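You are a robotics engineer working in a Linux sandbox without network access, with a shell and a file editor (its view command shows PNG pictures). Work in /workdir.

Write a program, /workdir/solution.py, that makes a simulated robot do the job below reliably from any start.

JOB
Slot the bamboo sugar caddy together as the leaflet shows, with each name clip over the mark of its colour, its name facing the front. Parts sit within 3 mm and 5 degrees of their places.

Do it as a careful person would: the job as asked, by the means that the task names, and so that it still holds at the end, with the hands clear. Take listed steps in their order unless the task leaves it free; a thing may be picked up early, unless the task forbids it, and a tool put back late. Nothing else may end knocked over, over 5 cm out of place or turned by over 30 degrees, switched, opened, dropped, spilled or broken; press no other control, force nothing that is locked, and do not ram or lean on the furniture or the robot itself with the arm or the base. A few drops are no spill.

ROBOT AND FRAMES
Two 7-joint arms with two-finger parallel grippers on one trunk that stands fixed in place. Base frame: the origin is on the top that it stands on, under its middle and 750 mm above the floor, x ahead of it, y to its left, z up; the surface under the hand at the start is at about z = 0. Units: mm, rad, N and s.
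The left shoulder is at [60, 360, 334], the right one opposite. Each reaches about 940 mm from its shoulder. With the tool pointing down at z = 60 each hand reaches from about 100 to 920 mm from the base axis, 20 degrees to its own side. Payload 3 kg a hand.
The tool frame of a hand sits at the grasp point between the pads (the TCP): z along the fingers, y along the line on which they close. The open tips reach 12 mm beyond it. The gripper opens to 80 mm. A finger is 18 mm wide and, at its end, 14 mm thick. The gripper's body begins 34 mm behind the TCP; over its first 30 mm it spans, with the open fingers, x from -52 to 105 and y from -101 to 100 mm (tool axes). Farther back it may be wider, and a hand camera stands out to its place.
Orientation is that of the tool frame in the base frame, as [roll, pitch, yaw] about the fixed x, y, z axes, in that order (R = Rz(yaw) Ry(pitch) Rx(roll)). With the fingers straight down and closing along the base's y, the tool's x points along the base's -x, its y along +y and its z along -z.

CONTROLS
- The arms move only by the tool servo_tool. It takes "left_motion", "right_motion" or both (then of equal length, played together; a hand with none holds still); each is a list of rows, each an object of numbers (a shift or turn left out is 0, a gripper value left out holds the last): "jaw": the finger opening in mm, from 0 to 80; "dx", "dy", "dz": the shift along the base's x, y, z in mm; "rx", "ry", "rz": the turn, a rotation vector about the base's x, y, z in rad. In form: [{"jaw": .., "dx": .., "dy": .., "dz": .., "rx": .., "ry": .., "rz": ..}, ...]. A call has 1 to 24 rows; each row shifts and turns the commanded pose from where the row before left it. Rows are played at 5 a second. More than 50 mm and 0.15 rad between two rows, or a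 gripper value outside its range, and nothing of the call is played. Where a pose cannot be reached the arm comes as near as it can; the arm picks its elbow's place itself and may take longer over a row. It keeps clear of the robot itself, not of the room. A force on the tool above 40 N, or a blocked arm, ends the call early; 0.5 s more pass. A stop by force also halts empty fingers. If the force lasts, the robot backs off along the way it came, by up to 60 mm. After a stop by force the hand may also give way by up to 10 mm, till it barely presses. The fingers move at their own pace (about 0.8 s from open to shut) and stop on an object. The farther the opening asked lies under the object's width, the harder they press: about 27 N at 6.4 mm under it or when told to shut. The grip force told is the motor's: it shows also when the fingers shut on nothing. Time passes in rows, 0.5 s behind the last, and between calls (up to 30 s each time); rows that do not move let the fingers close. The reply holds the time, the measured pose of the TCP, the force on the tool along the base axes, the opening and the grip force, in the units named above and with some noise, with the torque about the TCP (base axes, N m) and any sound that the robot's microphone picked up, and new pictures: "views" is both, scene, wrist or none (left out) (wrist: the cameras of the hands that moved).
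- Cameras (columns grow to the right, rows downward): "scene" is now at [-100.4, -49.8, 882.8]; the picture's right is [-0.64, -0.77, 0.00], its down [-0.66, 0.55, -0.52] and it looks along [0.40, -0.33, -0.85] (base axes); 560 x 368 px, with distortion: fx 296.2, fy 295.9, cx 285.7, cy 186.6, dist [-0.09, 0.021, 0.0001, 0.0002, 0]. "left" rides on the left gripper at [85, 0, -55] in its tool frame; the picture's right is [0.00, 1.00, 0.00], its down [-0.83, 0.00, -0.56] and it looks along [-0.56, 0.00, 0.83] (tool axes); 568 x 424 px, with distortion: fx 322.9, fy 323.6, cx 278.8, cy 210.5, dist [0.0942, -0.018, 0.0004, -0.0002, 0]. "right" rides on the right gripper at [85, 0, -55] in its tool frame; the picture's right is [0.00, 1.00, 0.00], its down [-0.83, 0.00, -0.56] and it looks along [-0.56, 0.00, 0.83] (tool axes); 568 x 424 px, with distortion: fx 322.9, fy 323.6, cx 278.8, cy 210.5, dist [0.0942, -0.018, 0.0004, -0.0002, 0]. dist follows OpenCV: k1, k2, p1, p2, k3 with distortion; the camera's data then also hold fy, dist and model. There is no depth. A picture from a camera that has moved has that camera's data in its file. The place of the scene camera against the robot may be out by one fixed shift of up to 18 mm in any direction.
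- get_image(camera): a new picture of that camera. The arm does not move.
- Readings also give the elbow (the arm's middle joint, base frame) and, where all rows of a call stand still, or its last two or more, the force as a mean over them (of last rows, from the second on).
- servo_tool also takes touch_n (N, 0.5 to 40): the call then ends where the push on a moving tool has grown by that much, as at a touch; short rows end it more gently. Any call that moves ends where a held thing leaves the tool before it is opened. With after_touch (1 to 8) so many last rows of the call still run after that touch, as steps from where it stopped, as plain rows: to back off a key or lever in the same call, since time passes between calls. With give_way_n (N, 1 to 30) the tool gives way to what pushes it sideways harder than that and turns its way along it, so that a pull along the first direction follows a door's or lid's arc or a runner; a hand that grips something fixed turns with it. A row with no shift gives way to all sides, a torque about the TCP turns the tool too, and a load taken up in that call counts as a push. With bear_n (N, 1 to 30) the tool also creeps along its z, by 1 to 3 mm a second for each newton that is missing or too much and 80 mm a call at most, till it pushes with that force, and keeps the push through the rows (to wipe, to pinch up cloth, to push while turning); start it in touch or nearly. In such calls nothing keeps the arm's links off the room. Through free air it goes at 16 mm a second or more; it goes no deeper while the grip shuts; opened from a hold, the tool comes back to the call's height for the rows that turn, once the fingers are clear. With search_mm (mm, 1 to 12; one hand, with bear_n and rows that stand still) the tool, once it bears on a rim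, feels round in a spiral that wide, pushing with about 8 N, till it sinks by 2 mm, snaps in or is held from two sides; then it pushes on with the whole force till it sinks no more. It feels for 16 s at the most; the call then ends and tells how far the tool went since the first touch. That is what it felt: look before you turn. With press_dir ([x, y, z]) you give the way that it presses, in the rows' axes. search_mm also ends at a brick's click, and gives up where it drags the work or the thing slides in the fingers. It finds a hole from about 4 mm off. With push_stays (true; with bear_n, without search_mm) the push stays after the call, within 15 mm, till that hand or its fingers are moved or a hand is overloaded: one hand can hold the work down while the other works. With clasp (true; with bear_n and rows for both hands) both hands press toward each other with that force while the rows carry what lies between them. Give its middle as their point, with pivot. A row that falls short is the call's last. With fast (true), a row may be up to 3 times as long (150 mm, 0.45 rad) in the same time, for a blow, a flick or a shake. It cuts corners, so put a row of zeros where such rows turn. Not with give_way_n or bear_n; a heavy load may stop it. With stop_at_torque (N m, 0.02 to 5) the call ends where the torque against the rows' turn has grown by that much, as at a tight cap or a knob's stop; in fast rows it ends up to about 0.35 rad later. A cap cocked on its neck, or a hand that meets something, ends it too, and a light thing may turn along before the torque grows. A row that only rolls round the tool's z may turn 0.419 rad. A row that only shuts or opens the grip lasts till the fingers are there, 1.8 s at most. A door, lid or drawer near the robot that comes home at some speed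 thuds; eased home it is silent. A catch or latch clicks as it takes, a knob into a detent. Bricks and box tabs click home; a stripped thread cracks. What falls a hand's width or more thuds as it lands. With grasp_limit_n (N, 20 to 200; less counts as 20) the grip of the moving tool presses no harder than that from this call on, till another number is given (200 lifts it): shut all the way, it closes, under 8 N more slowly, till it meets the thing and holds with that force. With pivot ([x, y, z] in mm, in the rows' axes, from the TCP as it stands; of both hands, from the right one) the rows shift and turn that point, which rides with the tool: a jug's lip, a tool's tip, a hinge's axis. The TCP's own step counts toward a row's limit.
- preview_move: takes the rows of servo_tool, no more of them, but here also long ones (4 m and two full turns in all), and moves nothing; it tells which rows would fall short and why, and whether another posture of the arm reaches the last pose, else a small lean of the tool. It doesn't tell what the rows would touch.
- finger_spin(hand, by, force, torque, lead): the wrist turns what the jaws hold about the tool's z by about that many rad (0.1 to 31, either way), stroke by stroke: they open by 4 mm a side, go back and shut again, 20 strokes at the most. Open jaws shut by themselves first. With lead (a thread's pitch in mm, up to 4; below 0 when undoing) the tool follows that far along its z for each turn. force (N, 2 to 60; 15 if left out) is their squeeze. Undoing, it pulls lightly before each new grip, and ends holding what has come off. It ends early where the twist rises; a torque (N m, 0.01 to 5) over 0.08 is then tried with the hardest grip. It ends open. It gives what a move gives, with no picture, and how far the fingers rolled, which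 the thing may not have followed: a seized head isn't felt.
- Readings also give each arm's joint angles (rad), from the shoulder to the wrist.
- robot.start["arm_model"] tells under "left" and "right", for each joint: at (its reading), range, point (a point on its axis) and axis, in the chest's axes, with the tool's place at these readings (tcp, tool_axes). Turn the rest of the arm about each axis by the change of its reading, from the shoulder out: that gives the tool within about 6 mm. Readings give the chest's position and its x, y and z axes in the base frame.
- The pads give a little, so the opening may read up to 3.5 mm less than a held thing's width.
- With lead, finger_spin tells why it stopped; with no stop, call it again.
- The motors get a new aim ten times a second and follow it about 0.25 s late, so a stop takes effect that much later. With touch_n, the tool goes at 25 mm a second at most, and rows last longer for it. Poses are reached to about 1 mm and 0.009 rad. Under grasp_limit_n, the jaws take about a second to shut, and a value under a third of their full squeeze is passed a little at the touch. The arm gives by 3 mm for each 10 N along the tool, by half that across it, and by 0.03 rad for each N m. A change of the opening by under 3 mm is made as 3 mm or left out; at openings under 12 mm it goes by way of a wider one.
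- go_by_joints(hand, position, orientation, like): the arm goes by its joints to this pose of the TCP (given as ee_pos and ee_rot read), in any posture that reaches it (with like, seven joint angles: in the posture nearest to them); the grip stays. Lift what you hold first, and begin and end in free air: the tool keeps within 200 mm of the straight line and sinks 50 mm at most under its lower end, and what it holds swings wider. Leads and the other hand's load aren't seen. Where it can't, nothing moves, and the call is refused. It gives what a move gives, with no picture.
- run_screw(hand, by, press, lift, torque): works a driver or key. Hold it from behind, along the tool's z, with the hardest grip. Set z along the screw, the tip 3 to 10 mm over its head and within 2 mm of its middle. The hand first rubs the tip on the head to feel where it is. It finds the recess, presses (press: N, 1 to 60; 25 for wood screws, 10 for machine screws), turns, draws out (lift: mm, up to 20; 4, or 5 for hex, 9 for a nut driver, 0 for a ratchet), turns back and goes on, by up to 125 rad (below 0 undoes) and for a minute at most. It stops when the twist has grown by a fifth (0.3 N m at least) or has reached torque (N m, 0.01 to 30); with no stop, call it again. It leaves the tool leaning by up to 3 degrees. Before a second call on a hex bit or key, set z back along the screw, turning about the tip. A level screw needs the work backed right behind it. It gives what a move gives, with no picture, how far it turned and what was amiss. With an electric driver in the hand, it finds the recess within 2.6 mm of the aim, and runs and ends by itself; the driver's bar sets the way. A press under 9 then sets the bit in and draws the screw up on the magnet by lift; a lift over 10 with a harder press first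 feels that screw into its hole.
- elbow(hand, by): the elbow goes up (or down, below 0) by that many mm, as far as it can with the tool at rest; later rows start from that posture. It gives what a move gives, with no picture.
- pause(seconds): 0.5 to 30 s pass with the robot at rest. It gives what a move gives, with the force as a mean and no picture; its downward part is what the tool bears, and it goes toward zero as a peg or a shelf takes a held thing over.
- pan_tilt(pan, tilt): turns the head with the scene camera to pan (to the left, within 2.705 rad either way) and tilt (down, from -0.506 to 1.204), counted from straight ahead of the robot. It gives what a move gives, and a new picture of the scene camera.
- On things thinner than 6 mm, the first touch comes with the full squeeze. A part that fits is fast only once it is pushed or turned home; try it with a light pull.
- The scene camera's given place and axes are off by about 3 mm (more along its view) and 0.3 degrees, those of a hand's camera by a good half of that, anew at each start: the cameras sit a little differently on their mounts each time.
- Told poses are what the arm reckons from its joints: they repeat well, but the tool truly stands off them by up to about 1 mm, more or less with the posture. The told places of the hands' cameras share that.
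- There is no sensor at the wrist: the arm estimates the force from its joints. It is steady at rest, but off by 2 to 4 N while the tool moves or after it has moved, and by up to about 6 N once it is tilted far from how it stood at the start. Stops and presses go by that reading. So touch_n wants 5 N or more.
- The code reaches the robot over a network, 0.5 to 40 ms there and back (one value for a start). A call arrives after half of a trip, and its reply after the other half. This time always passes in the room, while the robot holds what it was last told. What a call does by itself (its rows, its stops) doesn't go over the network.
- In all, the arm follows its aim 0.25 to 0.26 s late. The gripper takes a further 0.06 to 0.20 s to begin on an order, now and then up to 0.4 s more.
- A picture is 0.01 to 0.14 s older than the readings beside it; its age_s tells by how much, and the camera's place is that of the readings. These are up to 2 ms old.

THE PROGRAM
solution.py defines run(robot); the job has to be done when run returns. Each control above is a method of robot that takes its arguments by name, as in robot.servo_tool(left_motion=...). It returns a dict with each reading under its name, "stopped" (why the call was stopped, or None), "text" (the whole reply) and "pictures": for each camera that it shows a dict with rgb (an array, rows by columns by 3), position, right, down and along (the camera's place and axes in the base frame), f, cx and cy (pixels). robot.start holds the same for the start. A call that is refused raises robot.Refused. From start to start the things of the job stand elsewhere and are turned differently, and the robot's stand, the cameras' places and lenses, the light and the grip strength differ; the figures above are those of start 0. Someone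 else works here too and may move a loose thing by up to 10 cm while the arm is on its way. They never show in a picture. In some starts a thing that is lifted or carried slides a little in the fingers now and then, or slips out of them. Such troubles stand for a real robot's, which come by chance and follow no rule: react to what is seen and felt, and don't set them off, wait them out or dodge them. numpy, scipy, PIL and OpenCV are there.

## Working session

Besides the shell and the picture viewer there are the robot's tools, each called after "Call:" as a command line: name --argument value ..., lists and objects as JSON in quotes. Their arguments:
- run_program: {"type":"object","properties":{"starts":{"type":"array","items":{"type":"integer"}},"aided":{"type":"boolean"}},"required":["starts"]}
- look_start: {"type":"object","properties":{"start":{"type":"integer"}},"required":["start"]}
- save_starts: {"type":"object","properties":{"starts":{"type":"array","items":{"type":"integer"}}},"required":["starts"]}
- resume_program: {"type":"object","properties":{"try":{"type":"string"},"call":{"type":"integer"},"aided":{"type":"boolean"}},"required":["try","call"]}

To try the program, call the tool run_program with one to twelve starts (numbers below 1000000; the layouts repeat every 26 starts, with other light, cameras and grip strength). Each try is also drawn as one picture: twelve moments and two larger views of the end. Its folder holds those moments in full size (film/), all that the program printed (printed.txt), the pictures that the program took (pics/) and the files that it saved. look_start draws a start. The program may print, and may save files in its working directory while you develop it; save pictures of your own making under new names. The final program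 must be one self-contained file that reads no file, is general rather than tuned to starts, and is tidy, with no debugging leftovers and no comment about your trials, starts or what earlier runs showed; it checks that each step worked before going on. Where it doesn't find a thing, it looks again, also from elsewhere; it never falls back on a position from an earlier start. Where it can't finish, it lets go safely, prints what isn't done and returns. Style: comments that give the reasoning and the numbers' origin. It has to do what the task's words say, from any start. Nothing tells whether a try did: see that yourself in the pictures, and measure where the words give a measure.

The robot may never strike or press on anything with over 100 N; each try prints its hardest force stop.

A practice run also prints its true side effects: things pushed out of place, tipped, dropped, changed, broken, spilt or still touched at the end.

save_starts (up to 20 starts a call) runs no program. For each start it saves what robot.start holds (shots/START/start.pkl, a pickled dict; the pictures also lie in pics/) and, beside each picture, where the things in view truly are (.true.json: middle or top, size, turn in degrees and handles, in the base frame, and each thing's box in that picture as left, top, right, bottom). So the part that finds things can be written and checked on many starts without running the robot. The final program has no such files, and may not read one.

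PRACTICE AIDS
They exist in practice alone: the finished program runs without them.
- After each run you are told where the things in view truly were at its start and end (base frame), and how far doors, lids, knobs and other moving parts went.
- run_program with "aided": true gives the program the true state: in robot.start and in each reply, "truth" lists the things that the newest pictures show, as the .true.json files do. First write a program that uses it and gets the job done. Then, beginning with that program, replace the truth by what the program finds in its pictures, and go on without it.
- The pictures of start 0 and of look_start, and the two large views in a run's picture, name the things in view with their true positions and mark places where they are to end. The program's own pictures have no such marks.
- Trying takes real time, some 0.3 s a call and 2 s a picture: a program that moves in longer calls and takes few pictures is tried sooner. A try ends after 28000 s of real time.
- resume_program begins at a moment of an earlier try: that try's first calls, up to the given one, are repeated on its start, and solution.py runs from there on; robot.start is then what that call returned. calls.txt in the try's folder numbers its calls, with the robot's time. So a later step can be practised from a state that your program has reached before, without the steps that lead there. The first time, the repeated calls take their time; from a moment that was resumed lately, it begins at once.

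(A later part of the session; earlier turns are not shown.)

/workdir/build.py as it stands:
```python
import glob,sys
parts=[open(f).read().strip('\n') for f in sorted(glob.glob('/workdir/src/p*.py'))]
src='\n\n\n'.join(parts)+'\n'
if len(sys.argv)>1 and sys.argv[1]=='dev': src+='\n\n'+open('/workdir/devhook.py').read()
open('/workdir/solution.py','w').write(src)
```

```bash
cd /workdir && cat src/p1_math.py src/p2_shape.py src/p3_view.py src/p4_kit.py
```

```text
# ---------------------------------------------------------------- poses

def rot(axis, angle):
    """Rotation matrix (or a stack of them) about axis 0, 1 or 2."""
    angle = np.asarray(angle, float)
    i, j = (axis + 1) % 3, (axis + 2) % 3
    R = np.zeros(angle.shape + (3, 3))
    R[..., axis, axis] = 1
    R[..., i, i] = R[..., j, j] = np.cos(angle)
    R[..., j, i] = np.sin(angle)
    R[..., i, j] = -R[..., j, i]
    return R


def pose(at=(0, 0, 0), R=np.eye(3)):
    T = np.eye(4)
    T[:3, :3], T[:3, 3] = R, at
    return T


def flat(x, y, z=0.0, deg=0.0):
    """An upright pose, turned by deg about the vertical."""
    return pose((x, y, z), rot(2, math.radians(deg)))


def nudge(v):
    """The pose of a shift v[:3] and a rotation vector v[3:]."""
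    return pose(v[:3], Rotation.from_rotvec(v[3:]).as_matrix())


def apart(A, B):
    """Shift and rotation vector that lead from pose A to pose B, in A's axes."""
    D = inv(A) @ B
    return np.r_[D[:3, 3], Rotation.from_matrix(D[:3, :3]).as_rotvec()]


def apply(T, points):
    return points @ T[:3, :3].T + T[:3, 3]


def heading(T):
    """The direction of a pose's x axis, seen from above, in degrees."""
    return math.degrees(math.atan2(T[1, 0], T[0, 0]))


def raised(T, dz):
    return flat(0, 0, dz) @ T


def grid(T, xs, ys, zs):
    """A grid of points on a body at T."""
    return apply(T, np.array(list(itertools.product(xs, ys, zs)), float))


def frames(ways):
    """Rotations whose x axes are the given unit vectors."""
    side = np.cross(ways, (0.48, 0.6, 0.64))   # any direction will do that no edge of a part has
    side /= norm(side, axis=-1, keepdims=True)
    return np.stack([ways, side, np.cross(ways, side)], -1)


# ---------------------------------------------------------------- shapes

class Slab:
    """An outline in the x-z plane (anticlockwise), extruded along y, then put at `at`."""

    CELL = 0.25  # mm per cell of the raster that answers "is this point inside?"

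    def __init__(self, outline, thick, at=np.eye(4), holes=()):
        self.outline, self.half, self.at = np.array(outline, float), thick / 2, at
        self.holes = [np.array(h, float)[::-1] for h in holes]
        self.lo, self.hi = self.outline.min(0), self.outline.max(0)
        raster = np.zeros(((self.hi - self.lo) / self.CELL).astype(int)[::-1] + 2, np.uint8)
        cv2.fillPoly(raster, [np.round((o - self.lo) / self.CELL).astype(np.int32)
                              for o in [self.outline] + self.holes], 1)
        # Shrunk by half a millimetre, so that a slab does not hide its own edges.
        self.raster = cv2.erode(raster, np.ones((5, 5), np.uint8), borderValue=0) > 0

    def edges(self, step):
        """Points along all edges: rows of [point, tangent, normal of either face]."""
        rows = []
        for ring in [self.outline] + self.holes:
            ring = np.insert(ring, 1, 0.0, axis=1)
            ways = np.roll(ring, -1, 0) - ring
            lengths = norm(ways, axis=1)
            ways /= lengths[:, None]
            outs = np.stack([ways[:, 2], 0 * lengths, -ways[:, 0]], 1)
            across = np.array([0.0, 1, 0])
            for i, (p, way, out, length) in enumerate(zip(ring, ways, outs, lengths)):
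                if length > 4:  # shorter edges drown in the blur of their neighbours
                    for s in self._spread(length, step):
                        for side in (-across, across):
                            rows.append([p + s * way + self.half * side, way, out, side])
                if out @ outs[i - 1] < 0.8 and min(length, lengths[i - 1]) > 4:
                    for s in self._spread(2 * self.half, step):
                        rows.append([p + (s - self.half) * across, across, out, outs[i - 1]])
        rows = np.array(rows) @ self.at[:3, :3].T
        rows[:, 0] += self.at[:3, 3]
        return rows

    @staticmethod
    def _spread(length, step):
        n = max(1, int(length / step + 0.37))
        return (np.arange(n) + 0.5) * length / n

    def hides(self, T, eye, points):
        """Which of the points this slab, on a body at T, hides from the eye."""
        back = inv(T @ self.at)
        a = apply(back, points)
        d = apply(back, eye) - a
        d[np.abs(d) < 1e-9] = 1e-9
        t0 = (np.array([self.lo[0], 0.4 - self.half, self.lo[1]]) - a) / d
        t1 = (np.array([self.hi[0], self.half - 0.4, self.hi[1]]) - a) / d
        enter = np.maximum(np.minimum(t0, t1).max(1), 0)
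        leave = np.minimum(np.maximum(t0, t1).min(1), 1)
        hit = np.flatnonzero(enter < leave)
        t = enter[hit, None] + (leave - enter)[hit, None] * np.linspace(0.02, 0.98, 9)
        xz = a[hit, None, ::2] + t[..., None] * d[hit, None, ::2]
        cell = np.round((xz - self.lo) / self.CELL).astype(int)
        hidden = np.zeros(len(points), bool)
        hidden[hit] = self.raster[cell[..., 1], cell[..., 0]].any(1)
        return hidden


class Shape:
    """A rigid body of slabs."""

    def __init__(self, *slabs, step=4.0):
        self.slabs = slabs
        self.edges = np.concatenate([s.edges(step) for s in slabs])
        self.points = self.edges[:, 0]
        self.bounds = np.array([self.points.min(0), self.points.max(0)])

    def leeway(self):
        """For each edge point, how far the edges in line with it go on, in the direction where that is less."""
        to = self.points - self.points[:, None]
        along = np.einsum("ijk,ik->ij", to, self.edges[:, 1])
        along[(to ** 2).sum(2) - along ** 2 > 0.1] = 0
        return np.minimum(along.max(1), -along.min(1))


def box(x0, x1, z0, z1):
    return [(x0, z0), (x1, z0), (x1, z1), (x0, z1)]


def slot(x, mouth, root, half=2.9, bevel=2.5):
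    """Outline points, in anticlockwise order, of one of the kit's slots: 5.8 wide, with a bevelled mouth."""
    s = 1 if root > mouth else -1
    return [(x - s * (half + bevel), mouth), (x - s * half, mouth + s * bevel), (x - s * half, root),
            (x + s * half, root), (x + s * half, mouth + s * bevel), (x + s * (half + bevel), mouth)]


# ---------------------------------------------------------------- seeing

CELL = 3.0   # mm per cell of the search grid
WAYS = 12    # edge directions told apart in the search


def edge_maps(gx, gy, half):
    """For each direction, how much of such an edge (0 to 1) the colour slopes show; a half at the slope `half`."""
    maps = []
    for angle in np.arange(WAYS) * math.pi / WAYS:
        c, s = math.cos(angle), math.sin(angle)
        contrast = np.maximum(norm(gy * c - gx * s, axis=2) - 2 * norm(gx * c + gy * s, axis=2), 0)
        maps.append(contrast ** 2 / (contrast ** 2 + half ** 2))
    return maps


def way_of(direction):
    """Which of the edge maps holds edges of that direction."""
    return np.round(np.arctan2(direction[..., 1], direction[..., 0]) / math.pi * WAYS).astype(int) % WAYS


class View:
    """One picture with its camera; `mount.at` corrects the told place of the camera."""

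    def __init__(self, picture, mount, blinds=()):
        axes = np.array([picture["right"], picture["down"], picture["along"]], float).T
        self.told = pose(picture["position"], Rotation.from_matrix(axes).as_matrix())
        self.mount = mount
        self.f = np.array([picture["f"], picture.get("fy", picture["f"])])
        self.centre = np.array([picture["cx"], picture["cy"]])
        self.dist = np.array(picture.get("dist", np.zeros(5)), float)
        self.rgb = np.asarray(picture["rgb"], np.float32)
        self.size = np.array(self.rgb.shape[1::-1])
        self.blinds = list(blinds)  # (shape, pose) of what stands before the lens
        self.smooth = cv2.GaussianBlur(self.rgb, (0, 0), 0.8)
        self.slope = [cv2.Sobel(self.smooth, cv2.CV_32F, *d, scale=1 / 8) for d in ((1, 0), (0, 1))]
        # Edges are judged against the local brightness, so dark wood counts like pale wood.
        grey = cv2.GaussianBlur(self.rgb.mean(2), (0, 0), 3)
        self.level = grey + 0.25 * grey.mean()

    @property
    def cam(self):
        return self.told @ self.mount.at

    def project(self, points):
        c = apply(inv(self.cam), points)
        xy = np.clip(c[..., :2] / np.maximum(c[..., 2:], 1e-3), -2, 2)
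        x, y = xy[..., 0], xy[..., 1]
        r2 = x * x + y * y
        k1, k2, p1, p2, k3 = self.dist
        near = np.minimum(r2, 2)  # the lens polynomial folds back far outside the picture
        gain = 1 + near * (k1 + near * (k2 + near * k3))
        return np.stack([x * gain + 2 * p1 * x * y + p2 * (r2 + 2 * x * x),
                         y * gain + p1 * (r2 + 2 * y * y) + 2 * p2 * x * y], -1) * self.f + self.centre

    def inside(self, uv, border=4):
        return np.all((uv > border) & (uv < self.size - 1 - border), -1)

    def open_to(self, points, bodies):
        """Which points are in the picture and behind none of the (shape, pose) bodies."""
        free = self.inside(self.project(points))
        for shape, T in list(bodies) + self.blinds:
            for slab in shape.slabs:
                free[free] = ~slab.hides(T, self.cam[:3, 3], points[free])
        return free

    def visible(self, edges, bodies):
        """Which edge points (base frame) can be seen, on an edge that is not seen end on."""
        to_eye = self.cam[:3, 3] - edges[:, 0]
        to_eye /= norm(to_eye, axis=1)[:, None]
        along, face_a, face_b = np.einsum("nkj,nj->kn", edges[:, 1:], to_eye)
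        seen = (np.maximum(face_a, face_b) > 0.03) & (np.abs(along) < 0.96)
        seen[seen] = self.open_to(edges[seen, 0], bodies)
        return seen

    def trace(self, edges):
        """Pixels of edge points, and the unit vectors along and across the edge there."""
        uv = self.project(edges[:, 0])
        along = self.project(edges[:, 0] + edges[:, 1]) - uv
        along /= norm(along, axis=1, keepdims=True) + 1e-9
        return uv, along, along[:, ::-1] * (1, -1)

    def sway(self, edges, T):
        """Pixels by which edge points move across their edges, per mm and rad of the frame T."""
        uv, _, across = self.trace(edges)
        moved = self.project(edges[:, :1] + 0.1 * T[:3, :3].T) - uv[:, None]
        per_mm = np.einsum("nij,nj->ni", moved, across) / 0.1
        return np.c_[per_mm, np.cross(apply(inv(T), edges[:, 0]), per_mm)]

    @staticmethod
    def sample(image, uv):
        uv = uv.astype(np.float32)
        return cv2.remap(image, uv[..., 0], uv[..., 1], cv2.INTER_LINEAR, borderMode=cv2.BORDER_REPLICATE)

    def crossings(self, edges, reach):
        """Every half pixel across each edge point: how much of an edge lies there, and just where."""
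        uv, along, across = self.trace(edges)
        offsets = np.arange(-reach - 0.5, reach + 0.6, 0.5)
        line = uv[:, None] + offsets[:, None] * across[:, None]
        gx, gy = (sum(self.sample(s, line + k * along[:, None]) for k in (-1.5, 0, 1.5)) / 3 for s in self.slope)
        normal = norm(gx * across[:, None, :1] + gy * across[:, None, 1:], axis=2)
        astray = norm(gx * along[:, None, :1] + gy * along[:, None, 1:], axis=2)
        left, mid, right = normal[:, :-2], normal[:, 1:-1], normal[:, 2:]
        contrast = np.maximum(mid - 1.5 * astray[:, 1:-1], 0) / self.sample(self.level, uv[:, None])
        # Weight: a half at a slope of 4 % of the brightness per pixel, well above the grain.
        weight = ((mid >= left) & (mid > right)) * contrast ** 2 / (contrast ** 2 + 0.04 ** 2)
        peak = np.clip(0.25 * (left - right) / np.minimum(left - 2 * mid + right, -1e-6), -0.25, 0.25)
        return weight, offsets[1:-1] + peak

    def misses(self, edges, reach):
        """How many pixels each edge point lies off the nearest good edge, and that edge's weight."""
        weight, offset = self.crossings(edges, reach)
        best = np.arange(len(edges)), np.argmax(weight * np.exp(-0.5 * (offset / (0.6 * reach)) ** 2), 1)
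        return offset[best], weight[best]

    def echoes(self, xs, ys, z):
        """For each direction, a map (0 to 100) of the picture's edges as if they lay at height z."""
        uv = self.project(np.stack(np.broadcast_arrays(xs[:, None], ys, z), -1))
        plan = self.sample(self.smooth, uv) / self.sample(self.level, uv)[..., None]
        return np.array([cv2.dilate((100 * self.inside(uv) * echo).astype(np.uint8), np.ones((2, 2), np.uint8))
                         for echo in edge_maps(*np.gradient(plan, axis=(0, 1)), 0.06)])


class Clues:
    """The edges in a picture that the known ones do not account for."""

    def __init__(self, view, known):
        self.view, self.eye = view, view.cam[:3, 3]
        uv, along, _ = view.trace(known)
        maps = edge_maps(*[s / view.level[..., None] for s in view.slope], 0.04)
        for centre, way in zip(np.round(uv).astype(int).tolist(), way_of(along)):
            for near in (way - 1, way, way + 1):
                cv2.circle(maps[near % WAYS], centre, 3, 0, -1)
        # Widened to about 3 pixels either way, which is what the steps of the search leave open.
        self.maps = np.array([cv2.blur(cv2.dilate(m, np.ones((3, 3), np.uint8)), (4, 4)) for m in maps])

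    def rate(self, points, ways):
        """How much of an edge (0 to 1) lies at each of the points, along its direction."""
        uv = self.view.project(points)
        u, v = np.moveaxis(np.clip(uv + 0.5, 0, self.view.size - 1).astype(int), -1, 0)
        return self.maps[way_of(self.view.project(points + ways) - uv), v, u] * self.view.inside(uv)

    def strokes(self):
        """For each straight stretch of edge, 20 pixels or longer, the rays from the eye to its ends."""
        view = self.view
        grey = 255 * np.sqrt(view.rgb.mean(2) / view.rgb.max())   # the root brings out what is in the shade
        ends = cv2.createLineSegmentDetector().detect(grey.astype(np.uint8))[0].reshape(-1, 2, 2)
        ends = (ends[norm(ends[:, 0] - ends[:, 1], axis=1) > 20] - view.centre) / view.f
        ends = cv2.undistortPoints(ends.reshape(-1, 1, 2), np.eye(3), view.dist).reshape(-1, 2, 2)
        rays = np.insert(ends, 2, 1, axis=2) @ view.cam[:3, :3].T
        points = self.eye + np.linspace(rays[:, 0], rays[:, 1], 12, axis=1)
        return rays[self.rate(points, 0.01 * np.diff(rays, axis=1)).mean(1) > 0.3]


def placed(edges, T):
    """The edge rows of a body that stands at T."""
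    out = edges @ T[:3, :3].T
    out[:, 0] += T[:3, 3]
    return out



# ---------------------------------------------------------------- the kit
# The sizes were measured with the hand camera. A part's x runs along it, y through it and
# z up. The caddy's x points to its front, and its origin lies under its middle.

PLATE = 5.0                  # thickness of fins, walls and sign
FLOOR = 16.0                 # height of the caddy's floor
BOARD = 8.0                  # height of the grey board that everything stands on
FIN_PLACES = (-58, 0, 58)    # y of the floor slots
BAYS = (-87, -29, 29, 87)    # y of the four compartments and of their colour marks
SIGN_ROOT = 129.0            # height of the roots of the sign's slots in the sides
FRONT = 97.0                 # x of the face that bears the marks


def block(length, width, height, holes=()):
    """A slab that lies flat on z = 0."""
    lying = pose((0, 0, height / 2), rot(0, -math.pi / 2))
    return Slab(box(-length / 2, length / 2, -width / 2, width / 2), height, lying, holes)


def base_shape():
    """The floor with two holes for each fin, and the two stepped sides, slotted at the back for the sign."""
    holes = [box(x - 15.75, x + 15.75, y - 3.1, y + 3.1) for x in (-42, 42) for y in FIN_PLACES]
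    side = [(-97, FLOOR), (97, FLOOR), (97, 66), (69, 66), (-55.5, 116), (-67, 151),
            *slot(-82, 151, SIGN_ROOT), (-97, 151)]
    return Shape(block(194, 242, FLOOR, holes), *[Slab(side, PLATE, flat(0, y)) for y in (-118.5, 118.5)])


def fin_shape():
    """Two tabs below, and above three steps, each slotted half way down for a cross wall."""
    tab = [(-15, 0), (-15, -9), (-13, -11), (13, -11), (15, -9), (15, 0)]
    return Shape(Slab([(-95, 0), *[(x + u, z) for x in (-42, 42) for u, z in tab], (95, 0), (95, 50),
                       *slot(82, 50, 25), (68.5, 50), (14, 75), *slot(0, 75, 37.5), (-14, 75),
                       (-69, 100), *slot(-82, 100, 50), (-95, 100)], PLATE))


def wall_shape(height):
    """Slotted half way up for each fin."""
    slots = [p for x in FIN_PLACES for p in slot(x, 0, height / 2)]
    return Shape(Slab([(-112, 0), *slots, (112, 0), (115, 3), (115, height), (-115, height), (-115, 3)], PLATE))


def sign_shape():
    """Notched below for the two sides."""
    return Shape(Slab([(-131, 0), *slot(-118.5, 0, 12), *slot(118.5, 0, 12), (131, 0), (131, 46),
                       (123, 54), (-123, 54), (-131, 46)], PLATE))


def clip_shape():
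    """A U that rests on an edge at z = 0. The long leg, at -y, bears the name."""
    profile = [(-5.75, -15), (-2.8, -13), (-2.8, 0), (2.8, 0), (2.8, -22), (5.75, -24), (5.75, 5), (-5.75, 5)]
    return Shape(Slab(profile, 40, flat(0, 0, 0, -90)), step=2.5)


class Thing:
    """A body at the pose `at` on another one, or in the robot's base frame."""

    def __init__(self, name, shape=None, on=None, at=np.eye(4)):
        self.name, self.shape, self.on, self.at = name, shape, on, at
        self.sure = True   # False while its place is assumed rather than seen

    @property
    def T(self):
        return self.at if self.on is None else self.on.T @ self.at

    def rides_on(self, other):
        return self is other or (self.on is not None and self.on.rides_on(other))

    def hand_over(self, on):
        self.at, self.on = inv(on.T) @ self.T if on else self.T, on
```

```bash
cd /workdir && cat src/p5_fit.py src/p6_reach.py src/p7_arm.py
```

```text
# ---------------------------------------------------------------- finding things
# How far a fit may move a thing (one sigma; mm along and rad about the thing's own axes).

ANYWHERE = (30, 30, 1.5, 1e-4, 1e-4, 0.3)      # it stands upright on the board
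ON_BOARD = (30, 30, 0.1, 1e-4, 1e-4, 0.3)      # the same, with the board's height taken as known
NEARBY = (3, 3, 1.5, 1e-4, 1e-4, 0.03)         # the same, once it has been snapped to its edges
NUDGED = (12, 12, 0, 0, 0, 0.035)              # spans that cover the coarse search's grid
SLID = (4, 0, 6, 0, 0.12, 0)                   # spans in which a part that has slid is sought
FALLEN = (8, 8, 8, 0.1, 0.1, 0.1)              # it lies or leans anyhow
MOUNT = (1.5, 1.5, 3, 0.004, 0.004, 0.004)     # a hand camera's told place is off by about this


def stray_edges(clues, middle, spread, longest, number=48):
    """Straight edges in space that all pictures show and nothing known has: middle, direction and length.

    Many are kept, for the board, the leaflet and empty slots have stronger edges than a dark plate has.
    """
    heights, found, best = np.array(list(itertools.product(range(0, 261, 4), repeat=2))), [], []
    for clue in clues:
        for rays in clue.strokes():
            # Each end lies on its ray, at most as high as a wall on the caddy's top; the other pictures tell where.
            ends = clue.eye + rays * ((heights - clue.eye[2]) / np.minimum(rays[:, 2], -1e-3))[..., None]
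            ends = ends[(norm(ends.mean(1)[:, :2] - middle, axis=1) < spread)
                        & (norm(ends[:, 1] - ends[:, 0], axis=1) < longest)]
            if len(ends):
                lengths, points = norm(ends[:, 1] - ends[:, 0], axis=1), np.linspace(*ends.swapaxes(0, 1), 12, axis=1)
                ways = np.diff(ends, axis=1) / lengths[:, None, None]
                score = sum(c.rate(points, ways).mean(1) for c in clues)
                i = score.argmax()
                found.append((score[i] * lengths[i] ** 0.25, ends[i].mean(0), ways[i, 0], lengths[i]))
    for _, at, way, length in sorted(found, key=lambda f: -f[0]):
        if len(best) < number and all(abs(way @ w) < 0.99 or norm(np.cross(at - a, w)) > 7 for a, w, _ in best):
            best.append((at, way, length))
    return best


def hinge(clues, shape, anchors, at, way):
    """The best score and pose of a shape that has one of the edge points `anchors` at `at`, its edge along `way`."""
    rolls = np.concatenate([frames(s * way) @ rot(0, np.radians(np.arange(0, 360, 6))) for s in (1, -1)])
    R = rolls[:, None] @ frames(anchors[:, 1]).swapaxes(1, 2)
    shifts, R = (at - (R @ anchors[:, 0, :, None])[..., 0]).reshape(-1, 3), R.reshape(-1, 3, 3)
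    edges = np.random.default_rng(0).permutation(shape.edges)
    for count, keep in ((16, 1000), (150, 1)):   # a few edge points sift the poses, and many choose from the rest
        points, ways, face_a, face_b = np.einsum("nij,pkj->knpi", R, edges[:count], optimize=True)
        points = points + shifts[:, None]
        score = -1000.0 * (points[..., 2].min(1) < -5)   # nothing lies under the counter's top
        for clue in clues:
            facing = np.maximum(face_a @ (clue.eye - at), face_b @ (clue.eye - at)) > 0
            score += ((clue.rate(points, ways) - 0.1) * facing).sum(1)   # a tenth of an edge is found by chance
        top = np.argsort(-score)[:keep]
        R, shifts = R[top], shifts[top]
    return score.max(), pose(shifts[0], R[0])


class Scene:
    """The things whose places are known, and how to match them with pictures."""

    def __init__(self):
        self.things = []

    def bodies(self):
        return [(t.shape, t.T) for t in self.things]

    def riders(self, *carriers):
        """The carriers, and all that is known to ride on them."""
        return [t for t in self.things if t in carriers or (t.sure and any(t.rides_on(c) for c in carriers))]

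    def hidden(self, eye, points):
        """The share of the points that something hides from the eye."""
        return np.any([slab.hides(T, eye, points) for shape, T in self.bodies() for slab in shape.slabs], 0).mean()

    def sightings(self, views, things, free=()):
        """For each view that shows any of the things: it, their visible edges, and how many pixels
        these move per mm and rad of each free thing (six columns for each; a camera may be one)."""
        edges = np.concatenate([placed(t.shape.edges, t.T) for t in things])
        owner = np.repeat(np.arange(len(things)), [len(t.shape.edges) for t in things])
        for view in views:
            seen = view.visible(edges, self.bodies())
            if seen.any():
                sways = [-view.sway(edges[seen], view.cam) if t is view.mount else
                         view.sway(edges[seen], t.T) * np.array([o.rides_on(t) for o in things])[owner[seen], None]
                         for t in free]
                yield view, edges[seen], np.hstack(sways) if free else None

    def snap(self, views, thing, spans, things=None):
        """Tries all moves of the thing within the spans (mm and rad, own axes) and takes the best.

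        A plate's two edges look alike, so a fit that starts a few pixels off may settle on the wrong one.
        """
        things = things or self.riders(thing)
        points = np.concatenate([apply(t.T, t.shape.points) for t in things])
        frame = next((view.cam for view in views if view.mount is thing), thing.T)
        # A step of the grid moves no point by more than a millimetre.
        unit = np.repeat([1, 1 / norm(points - frame[:3, 3], axis=1).max()], 3)
        steps = np.array(list(itertools.product(*[range(-n, n + 1) for n in np.ceil(spans / unit).astype(int)])))
        grid, score = (steps * unit).astype(np.float32), -0.15 * norm(steps, axis=1)
        for view, edges, sway in self.sightings(views, things, [thing]):
            reach = min(int((np.abs(sway) @ spans).max()) + 2, 80)
            weight, _ = view.crossings(edges, reach)
            # Each edge is widened to about a step either way.
            wide = 2 * max(1, round(np.median(norm(sway[:, :3], axis=1)))) + 1
            weight = cv2.blur(cv2.dilate(weight, np.ones((1, wide), np.uint8)), (wide, 1))
            cells = np.clip(2 * (sway.astype(np.float32) @ grid.T + reach) + 0.5, 0, 4 * reach).astype(np.int16)
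            score += np.take_along_axis(weight, cells, 1).sum(0)
        thing.at = thing.at @ nudge(grid[score.argmax()])

    def fit(self, views, free, reaches=(4, 3, 2, 2), things=None):
        """Moves the free things ({thing: sigmas}) till the edges lie on those in the pictures."""
        before = [t.at for t in free]
        stiffness = np.concatenate(list(free.values())) ** -2.0
        for reach in reaches:
            rows = [(sway, *view.misses(edges, reach))
                    for view, edges, sway in self.sightings(views, things or self.riders(*free), free)]
            if not rows:
                return
            J, miss, weight = map(np.concatenate, zip(*rows))
            drift = np.concatenate([apart(at, t.at) for at, t in zip(before, free)])
            step = np.zeros(len(drift))
            for _ in range(5):
                # Neighbouring points share their errors, so each counts for a half at most.
                w = 0.5 * weight / (1 + (3 * (miss - J @ step) / reach) ** 2)
                step = np.linalg.solve(J.T @ (J * w[:, None]) + np.diag(stiffness),
                                       J.T @ (w * miss) - stiffness * drift)
            for t, v in zip(free, step.reshape(-1, 6)):
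                t.at = t.at @ nudge(v)

    def support(self, views, things):
        """How many of the things' visible edge points lie on an edge, and how many there are."""
        hits = count = 0
        for view, edges, _ in self.sightings(views, things):
            miss, weight = view.misses(edges, 3)
            hits += weight @ np.exp(-0.5 * miss ** 2)
            count += len(miss)
        return hits, count

    def share(self, views, thing):
        """The share of edge points that lie on an edge, of the thing and all that rides on it."""
        hits, count = self.support(views, self.riders(thing))
        return hits / (count + 1)

    def track(self, views, thing, sigmas, heights, spans=SLID):
        """Measures a part that has most likely stayed put, but may have slid in its own plane to about one
        of the heights. Returns the share of its edge points that lie on an edge."""
        before, results = thing.at, []
        for height in (None, *heights):
            thing.at = before @ flat(0, 0, height or 0)
            if height is not None:
                self.snap(views, thing, spans)
            self.fit(views, {thing: sigmas})
            # A search always finds a little more by chance, so it has to win by a tenth.
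            results.append((self.share(views, thing) * (1 if height is None else 0.9), thing.at))
        share, thing.at = max(results, key=lambda r: r[0])
        return share

    def agreement(self, views, thing):
        """The share of edge points that lie on an edge, of those that fix x or those that fix y.

        The worse of the two counts: a plate that has slid along itself still matches in most of its length.
        """
        hits, count = np.full(2, 4.0), np.full(2, 8.0)
        for view, edges, sway in self.sightings(views, self.riders(thing), [thing]):
            miss, weight = view.misses(edges, 3)
            share = sway[:, :2] ** 2
            share /= share.sum(1, keepdims=True) + 1e-9
            hits += weight * np.exp(-0.5 * miss ** 2) @ share
            count += share.sum(0)
        return (hits / count).min()

    def guesses(self, views, thing, middle, spread, number=10):
        """Upright poses, within `spread` (x, y) of `middle`, where the thing's top edges find echoes."""
        edges = np.concatenate([placed(t.shape.edges, inv(thing.T) @ t.T) for t in self.riders(thing)])
        edges = edges[(edges[:, 2:, 2].max(1) > 0.99)][::4]
        levels, level_of = np.unique(np.round(edges[:, 0, 2]), return_inverse=True)
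        rim = int(norm(edges[:, 0, :2], axis=1).max() / CELL) + 1
        nx, ny = (2 * np.array(spread) / CELL).astype(int)
        xs, ys = (m - s + CELL * np.arange(-rim, n + rim) for m, s, n in zip(middle, spread, (nx, ny)))
        echoes = [np.max([v.echoes(xs, ys, BOARD + z) for v in views], 0) for z in levels]
        # The strong edges of a stand that is known would crowd out faint ones, and no two stand in one place.
        spots = grid(np.eye(4), xs[rim:rim + nx], ys[rim:rim + ny], [0]).reshape(nx, ny, 3)
        free, found = np.ones((nx, ny), bool), []
        for other in self.things:
            if other is not thing and not isinstance(other, Part):
                least = other.shape.bounds[1, :2] + thing.shape.bounds[1, :2].min() - 10
                free &= np.any(np.abs(apply(inv(other.T), spots)[..., :2]) > least, -1)
        # Turned by half a step of 3 degrees, a point 130 mm out is still within its cell's blur.
        for deg in range(-180, 180, 3):
            turned = placed(edges, flat(0, 0, 0, deg))
            cells = np.round(turned[:, 0, :2] / CELL).astype(int) + rim
            score = np.zeros((nx, ny), np.uint16)
            for (i, j), way, level in zip(cells, way_of(turned[:, 1]), level_of):
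                score += echoes[level][way, i:i + nx, j:j + ny]
            score *= free
            for _ in range(3):
                i, j = np.unravel_index(score.argmax(), score.shape)
                found.append((int(score[i, j]), flat(xs[i + rim], ys[j + rim], BOARD, deg)))
                score[max(i - 4, 0):i + 5, max(j - 4, 0):j + 5] = 0
        best = []
        for _, T in sorted(found, key=lambda f: -f[0]):
            if len(best) < number and all(norm(apart(T, B) / (12, 12, 1, 1, 1, 0.2)) > 1 for B in best):
                best.append(T)
        return best

    def merit(self, views, things):
        """How much of the pictures the things explain: their hits beyond the fifth that find an edge by chance."""
        hits, count = self.support(views, self.riders(*things))
        return hits - 0.2 * count

    def choose(self, views, things, options):
        """Gives the things those poses, of several sets, with which they explain the pictures best."""
        def merit(poses):
            for thing, at in zip(things, poses):
                thing.at = at
            return self.merit(views, things)

        merit(max(options, key=merit))

    def search(self, views, thing, middle, spread):
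        """Finds the thing, with all that rides on it, within `spread` (x, y) of `middle`."""
        options = []
        for T in [thing.at, *self.guesses(views, thing, middle, spread)]:
            thing.at = T
            self.snap(views, thing, NUDGED)
            self.fit(views, {thing: ANYWHERE})
            options.append([thing.at])
        self.choose(views, [thing], options)

    def settle(self, views, thing, poses):
        """Fits a fallen thing, starting from each of the poses. Only slots or legs tell which way round it lies."""
        middle, options = pose(thing.shape.bounds.mean(0)), []
        for at, signs in itertools.product(poses, ((1, 1, 1), (1, -1, -1), (-1, 1, -1), (-1, -1, 1))):
            thing.at = at @ middle @ pose(R=np.diag(signs)) @ inv(middle)
            self.fit(views, {thing: FALLEN}, (7, 5))
            self.snap(views, thing, (3, 4, 4, 0, 0, 0))
            self.fit(views, {thing: FALLEN})
            options.append([thing.at])
        self.choose(views, [thing], options)

    def hunt(self, views, thing, middle, spread):
        """Finds a thing, however it lies, within `spread` of `middle` (x, y), by swinging it round stray edges."""
        self.things.remove(thing)
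        clues = [Clues(view, edges) for view, edges, _ in self.sightings(views, self.things)]
        self.things.append(thing)
        shape, leeway = thing.shape, thing.shape.leeway()
        finds = [hinge(clues, shape, shape.edges[leeway >= min(length / 2 - 6, leeway.max())], at, way)
                 for at, way, length in stray_edges(clues, middle, spread, 2 * leeway.max() + 16)]
        self.settle(views, thing, [T for _, T in sorted(finds, key=lambda f: -f[0])[:4]] or [thing.at])


# ---------------------------------------------------------------- the arms' reach
# Links and ranges are those of robot.start["arm_model"], with every joint turned back to zero.
# They are the right arm's; with the same readings the left arm stands as its mirror image.

SHOULDER = np.array([60.0, -360, 334])
UPPER, FORE, PALM = np.array([[82.5, 0, 316], [-82.5, 0, 384], [-88, 0, 207]])
RANGES = np.array([(-2.862, 2.862), (-1.728, 1.728), (-2.862, 2.862), (0.105, 3.037),
                   (-2.862, 2.862), (-0.576, 3.124), (-3.648, 2.077)])
DOWN = np.diag([-1.0, 1, -1])       # fingers down, the camera on the side of -x
MIRROR = np.diag([1.0, -1, 1, 1])
KNUCKLES = np.array([(0, -65, -70), (0, 65, -70), (70, 0, -65.0)])   # balls of 45 mm radius here fill the hand


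def chain(q):
    """For postures q: the tool's poses, and a point on and the direction of each joint's axis."""
    shape = q.shape[:-1]
    R, at = np.broadcast_to(np.eye(3), shape + (3, 3)), np.broadcast_to(SHOULDER, shape + (3,))
    points, axes = [], []
    for i, link in enumerate((None, None, UPPER, FORE, None, PALM, None)):
        axis = 1 if i % 2 else 2
        points.append(at)
        axes.append(R[..., axis])
        R = R @ rot(axis, q[..., i])
        at = at if link is None else at + R @ link
    T = np.zeros(shape + (4, 4))
    T[..., :3, :3], T[..., :3, 3], T[..., 3, 3] = R, at, 1
    return T, np.stack(points, -2), np.stack(axes, -2)


def postures(T):
    """The postures that reach the pose T. With the last joint given, the others follow in closed form."""
    q7 = np.linspace(*RANGES[6], 191)
    R6 = T[:3, :3] @ rot(2, -q7)
    wrist = T[:3, 3] - R6 @ PALM - SHOULDER
    a, b = norm(UPPER), norm(FORE)
    with np.errstate(invalid="ignore"):
        q4 = np.arccos(((wrist ** 2).sum(1) - a * a - b * b) / (2 * a * b))
        q4 += math.atan2(UPPER[0], UPPER[2]) - math.atan2(FORE[0], FORE[2])
        in4, in6 = rot(1, -q4) @ UPPER + FORE, np.einsum("nji,nj->ni", R6, wrist)
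        roll = np.arcsin(-in6[:, 1] / in4[:, 0])
    found = []
    for q5 in (roll, np.sign(roll) * math.pi - roll):
        q6 = np.arctan2(in4[:, 0] * np.cos(q5), in4[:, 2]) - np.arctan2(in6[:, 0], in6[:, 2])
        q6 = (q6 + 2) % math.tau - 2
        R3 = R6 @ rot(1, -q6) @ rot(2, -q5) @ rot(1, -q4)
        for s in (1, -1):
            q1, q3 = np.arctan2(s * R3[:, 1, 2], s * R3[:, 0, 2]), np.arctan2(s * R3[:, 2, 1], -s * R3[:, 2, 0])
            found.append(np.stack([q1, s * np.arccos(np.clip(R3[:, 2, 2], -1, 1)), q3, q4, q5, q6, q7], 1))
    Q = np.concatenate(found)
    return Q[np.all((Q > RANGES[:, 0]) & (Q < RANGES[:, 1]), 1)]


def rear_room(points, axes, rear):
    """How far the elbow's housing, a drum 220 long and 140 across, keeps ahead of x = rear."""
    along = np.abs(axes[..., 3, 0])
    return points[..., 3, 0] - 110 * along - 70 * np.sqrt(np.maximum(1 - along ** 2, 0)) - rear


def own_room(tool, axes, riders):
    """How far points that ride with the tool keep off the arm's own shoulder.

    That is a drum 260 long and 114 across, its rims rounded by 20, on a column 120 across.
    """
    p = riders @ tool[..., :3, :3].swapaxes(-1, -2) + tool[..., None, :3, 3] - SHOULDER
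    along = np.abs(p @ axes[..., 1, :, None])[..., 0]
    across = np.sqrt(np.maximum((p ** 2).sum(-1) - along ** 2, 0))
    drum = np.hypot(np.maximum(along - 110, 0), np.maximum(across - 37, 0)) - 20
    foot = np.hypot(norm(p[..., :2], axis=-1), np.maximum(p[..., 2], 0)) - 60
    return np.minimum(drum, foot).min(-1)


def strain(Q, rear, load=np.zeros((1, 3))):
    """Under 1 for an easy posture, about 10 for one past bearing.

    Easy: no joint near its end, the elbow up, ahead of `rear` and off the neck, the hand and its
    load (points in the tool's axes) off the arm's own shoulder, and the arm hardly twisted.
    """
    spare = np.minimum(Q - RANGES[:, 0], RANGES[:, 1] - Q)
    tool, points, axes = chain(Q)
    elbow = points[..., 3, :]
    # The arm itself keeps its hand off the shoulder, but it does not know of the load.
    lacks = [*np.moveaxis((0.2 - spare) / 0.055, -1, 0), (15 - rear_room(points, axes, rear)) / 8,
             (65 - own_room(tool, axes, KNUCKLES)) / 8, (25 - own_room(tool, axes, load)) / 5,
             (540 - elbow[..., 2]) / 60, (230 - norm(elbow[..., :2], axis=-1)) / 30]
    return (np.maximum(lacks, 0) ** 2).sum(0) + 0.6 * (Q[..., 2] ** 2 + Q[..., 4] ** 2)


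def skeleton(q):
    """Points along the middle of the arm and hand; no part of them is over 70 mm from one."""
    tool, points, _ = chain(q)
    bones = np.concatenate([points[[0, 3, 5]], apply(tool, np.array([(0, 0, -207), (0, 0, 0.0)]))])
    return np.concatenate([*np.linspace(bones[:-1], bones[1:], 8), apply(tool, KNUCKLES)])


def column(T, shift, rear, load):
    """The easiest way to move straight between T and T shifted: its strain, and the posture at the shifted end.

    The servo spreads a move over the joints with the least turning, so that is what is followed here.
    """
    Q, ends = postures(T), postures(pose(shift) @ T)
    if not len(Q) or not len(ends):
        return math.inf, None
    Q = Q[np.argsort(strain(Q, rear, load))[:24]]
    worst, steps = strain(Q, rear, load), int(norm(shift) / 20) + 1
    for _ in range(steps):
        tool, points, axes = chain(Q)
        J = np.concatenate([np.cross(axes, tool[:, None, :3, 3] - points), axes], 2).swapaxes(1, 2)
        Q = Q + np.linalg.pinv(J)[..., :3] @ shift / steps
        worst = np.maximum(worst, strain(Q, rear, load))
    best = worst.argmin()
    return worst[best], ends[norm(ends - Q[best], axis=1).argmin()]


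# ---------------------------------------------------------------- room for the hand
# Boxes round the hand, in the tool's axes, as the other hand's camera shows it: low and high corner.

TIP = 12.0   # the fingertips reach this far beyond the TCP
HOUSING = np.array([[(-20, -102, -44), (20, 102, -34)], [(-32, -104, -105), (32, 104, -44)],   # body
                    [(-52, -18, -85), (-28, 18, -45)],                                         # connector
                    [(75, -14, -82), (110, 14, -48)], [(20, -8, -95), (80, 8, -58)],           # camera, strut
                    [(-55, -55, -270), (55, 55, -105)]], float)                                # wrist
FINGER = Shape(Slab([(5, -7), (10, -22), (10, -36), (28, -36), (28, -24), (16, -5), (16, 13.5), (0, 13.5), (0, -7)],
                    23, flat(0, 0, 0, 90)))
HAND = Shape(*[Slab(box(lo[0], hi[0], lo[2], hi[2]), hi[1] - lo[1]) for lo, hi in HOUSING])


def finger_boxes(opening):
    y = opening / 2
    right = np.array([[(-9.5, y, -6), (9.5, y + 14, TIP)], [(-11, y, -34), (11, y + 26, -6)]])
    return np.concatenate([right, right * (1, -1, 1)])


def gap(T, boxes, points):
    """The least distance between the points and the boxes of a body at T."""
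    local = apply(inv(T), points)[:, None]
    lo, hi = boxes.min(1), boxes.max(1)
    return math.sqrt((np.maximum(np.maximum(lo - local, local - hi), 0) ** 2).sum(2).min())


def filled(boxes):
    """Points that fill the boxes, 12 mm apart at most."""
    return np.concatenate([grid(np.eye(4), *[np.linspace(a, b, int(abs(b - a) / 12) + 2) for a, b in box.T])
                           for box in boxes])


class Bulk:
    """The hand with its fingers at that opening and with the part that it holds, if any."""

    def __init__(self, opening, part=None):
        self.lumps = [(np.eye(4), np.concatenate([HOUSING, finger_boxes(opening)]))]
        self.load = np.zeros((1, 3))
        if part:
            self.lumps.append((part.at, part.bounds[None]))
            self.load = apply(part.at, part.rim)
        self.points = np.concatenate([apply(at, filled(boxes)) for at, boxes in self.lumps])

    def gap(self, T, points):
        return min(gap(T @ at, boxes, points) for at, boxes in self.lumps)


def route(start, end, bulk, obstacles, rear):
    """Postures by which the hand gets from one posture to another."""
    def room(q):
        tool, points, axes = chain(q)
        low = apply(tool, bulk.points)
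        # The arm's own foot stands under the shoulder, and the leaflet in line with it.
        return (bulk.gap(tool, obstacles) - 28, rear_room(points, axes, rear), own_room(tool, axes, bulk.load) - 35,
                low[:, 0].min() - 150, norm(low[:, :2] - SHOULDER[:2], axis=1).min() - 170)

    # On the way there may be 8 mm less room than is wanted, or than there is at either end.
    allowed = np.minimum(np.minimum(room(start), room(end)), 0) - 8
    out = np.array([0, 0.3, 0, -0.45, 0, 0.15, 0])   # stretches the arm out, and up a little, at the same tilt
    ways = [[]]
    for k in (1, 2):
        ways += [[(start + end) / 2 + k * out], [start + k * out, end + k * out]]
    lacks = []
    for way in ways:
        stops = np.array([start, *way, end])
        path = np.concatenate([np.linspace(a, b, 16) for a, b in zip(stops, stops[1:])])
        lacks.append(np.maximum(allowed - np.min([room(q) for q in path], 0), 0).sum())
        if lacks[-1] == 0:
            break
    return [*ways[np.argmin(lacks)], end]


# ---------------------------------------------------------------- driving the arms

class Trouble(Exception):
    """A step did not work out."""


class Arm:
    """One arm. Rows shift the commanded pose, so that (`aim`) is kept beside the measured one."""

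    def __init__(self, robot, side):
        self.robot, self.side = robot, side
        self.mirror = MIRROR if side == "left" else np.eye(4)
        self.hand, self.camera = Thing("hand"), Thing("camera")
        self.read(robot.start)
        self.aim, self.gripped = self.hand.at, self.width   # `gripped`: the opening that the last grip ended with

    def read(self, reply):
        turn = Rotation.from_euler("xyz", reply[f"{self.side}_ee_rot"]).as_matrix()
        self.hand.at = pose(reply[f"{self.side}_ee_pos"], turn)
        self.q = np.array(reply[f"{self.side}_joint angles"], float)
        self.width = reply[f"{self.side}_gripper_width"]
        self.stopped = reply.get("stopped")
        if self.stopped:
            self.aim = self.hand.at

    def play(self, rows, **options):
        self.read(self.robot.servo_tool(**{f"{self.side}_motion": rows}, **options))

    def move(self, *poses, step=40.0, jaw=None, **options):
        """Goes straight from pose to pose, `step` mm a row. False if something stopped it on the way."""
        rows = []
        for T in poses:
            shift = T[:3, 3] - self.aim[:3, 3]
            turn = Rotation.from_matrix(T[:3, :3] @ self.aim[:3, :3].T).as_rotvec()
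            # A turn counts by the way of a point 130 mm out, such as a wall's end.
            count = int(max(norm(shift) / step, norm(turn) / min(step / 130, 0.12))) + 1
            row = dict(zip(("dx", "dy", "dz", "rx", "ry", "rz"), (np.r_[shift, turn] / count).tolist()))
            rows += [row if jaw is None else {**row, "jaw": min(float(jaw), 80)}] * count
            self.aim = T
        # Two still rows let the arm catch up with its aim, so the readings suit a picture.
        rows += [{}] * 2
        for i in range(0, len(rows), 24):
            self.play(rows[i:i + 24], **options)
            if self.stopped:
                return False
        return True

    def swing(self, q, splits=2):
        """Goes by the joints to the posture q. A swing that is refused is tried in halves."""
        T = self.mirror @ chain(q)[0] @ self.mirror
        try:
            reply = self.robot.go_by_joints(
                hand=self.side, position=T[:3, 3].tolist(), like=q.tolist(),
                orientation=Rotation.from_matrix(T[:3, :3]).as_euler("xyz").tolist())
        except self.robot.Refused as refusal:
            if not splits:
                raise Trouble(f"the arm finds no way: {refusal}") from None
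            self.swing((self.q + q) / 2, splits - 1)
            return self.swing(q, splits - 1)
        self.aim = T
        self.read(reply)
        if self.stopped:
            raise Trouble(f"the arm was stopped on its way: {self.stopped}")

    def grip(self, opening):
        self.play([{"jaw": min(float(opening), 80)}, {}, {}])
        self.gripped = self.width

    def rest(self):
        self.read(self.robot.pause(seconds=0.5))

    def fingers(self):
        """The fingers as (shape, pose); the pads give by 0.7 mm each."""
        return [(FINGER, self.hand.T @ flat(0, 0, 0, deg) @ flat(0, self.width / 2 - 0.7)) for deg in (0, 180)]

    def view(self, other=None):
        """A picture of the hand's camera, in which the other arm's hand may stand."""
        blinds = self.fingers() + ([(HAND, other.hand.T), *other.fingers()] if other else [])
        return View(self.robot.get_image(camera=self.side)["pictures"][self.side], self.camera, blinds)
```

```bash
cd /workdir && rm -rf src_v8 && cp -r src src_v8 && python3 build.py && cp solution.py final_v8.py && md5sum solution.py && python3 -c "import solution"
```

```text
47b72475f0174ca4019a831e0f33839e  solution.py
```

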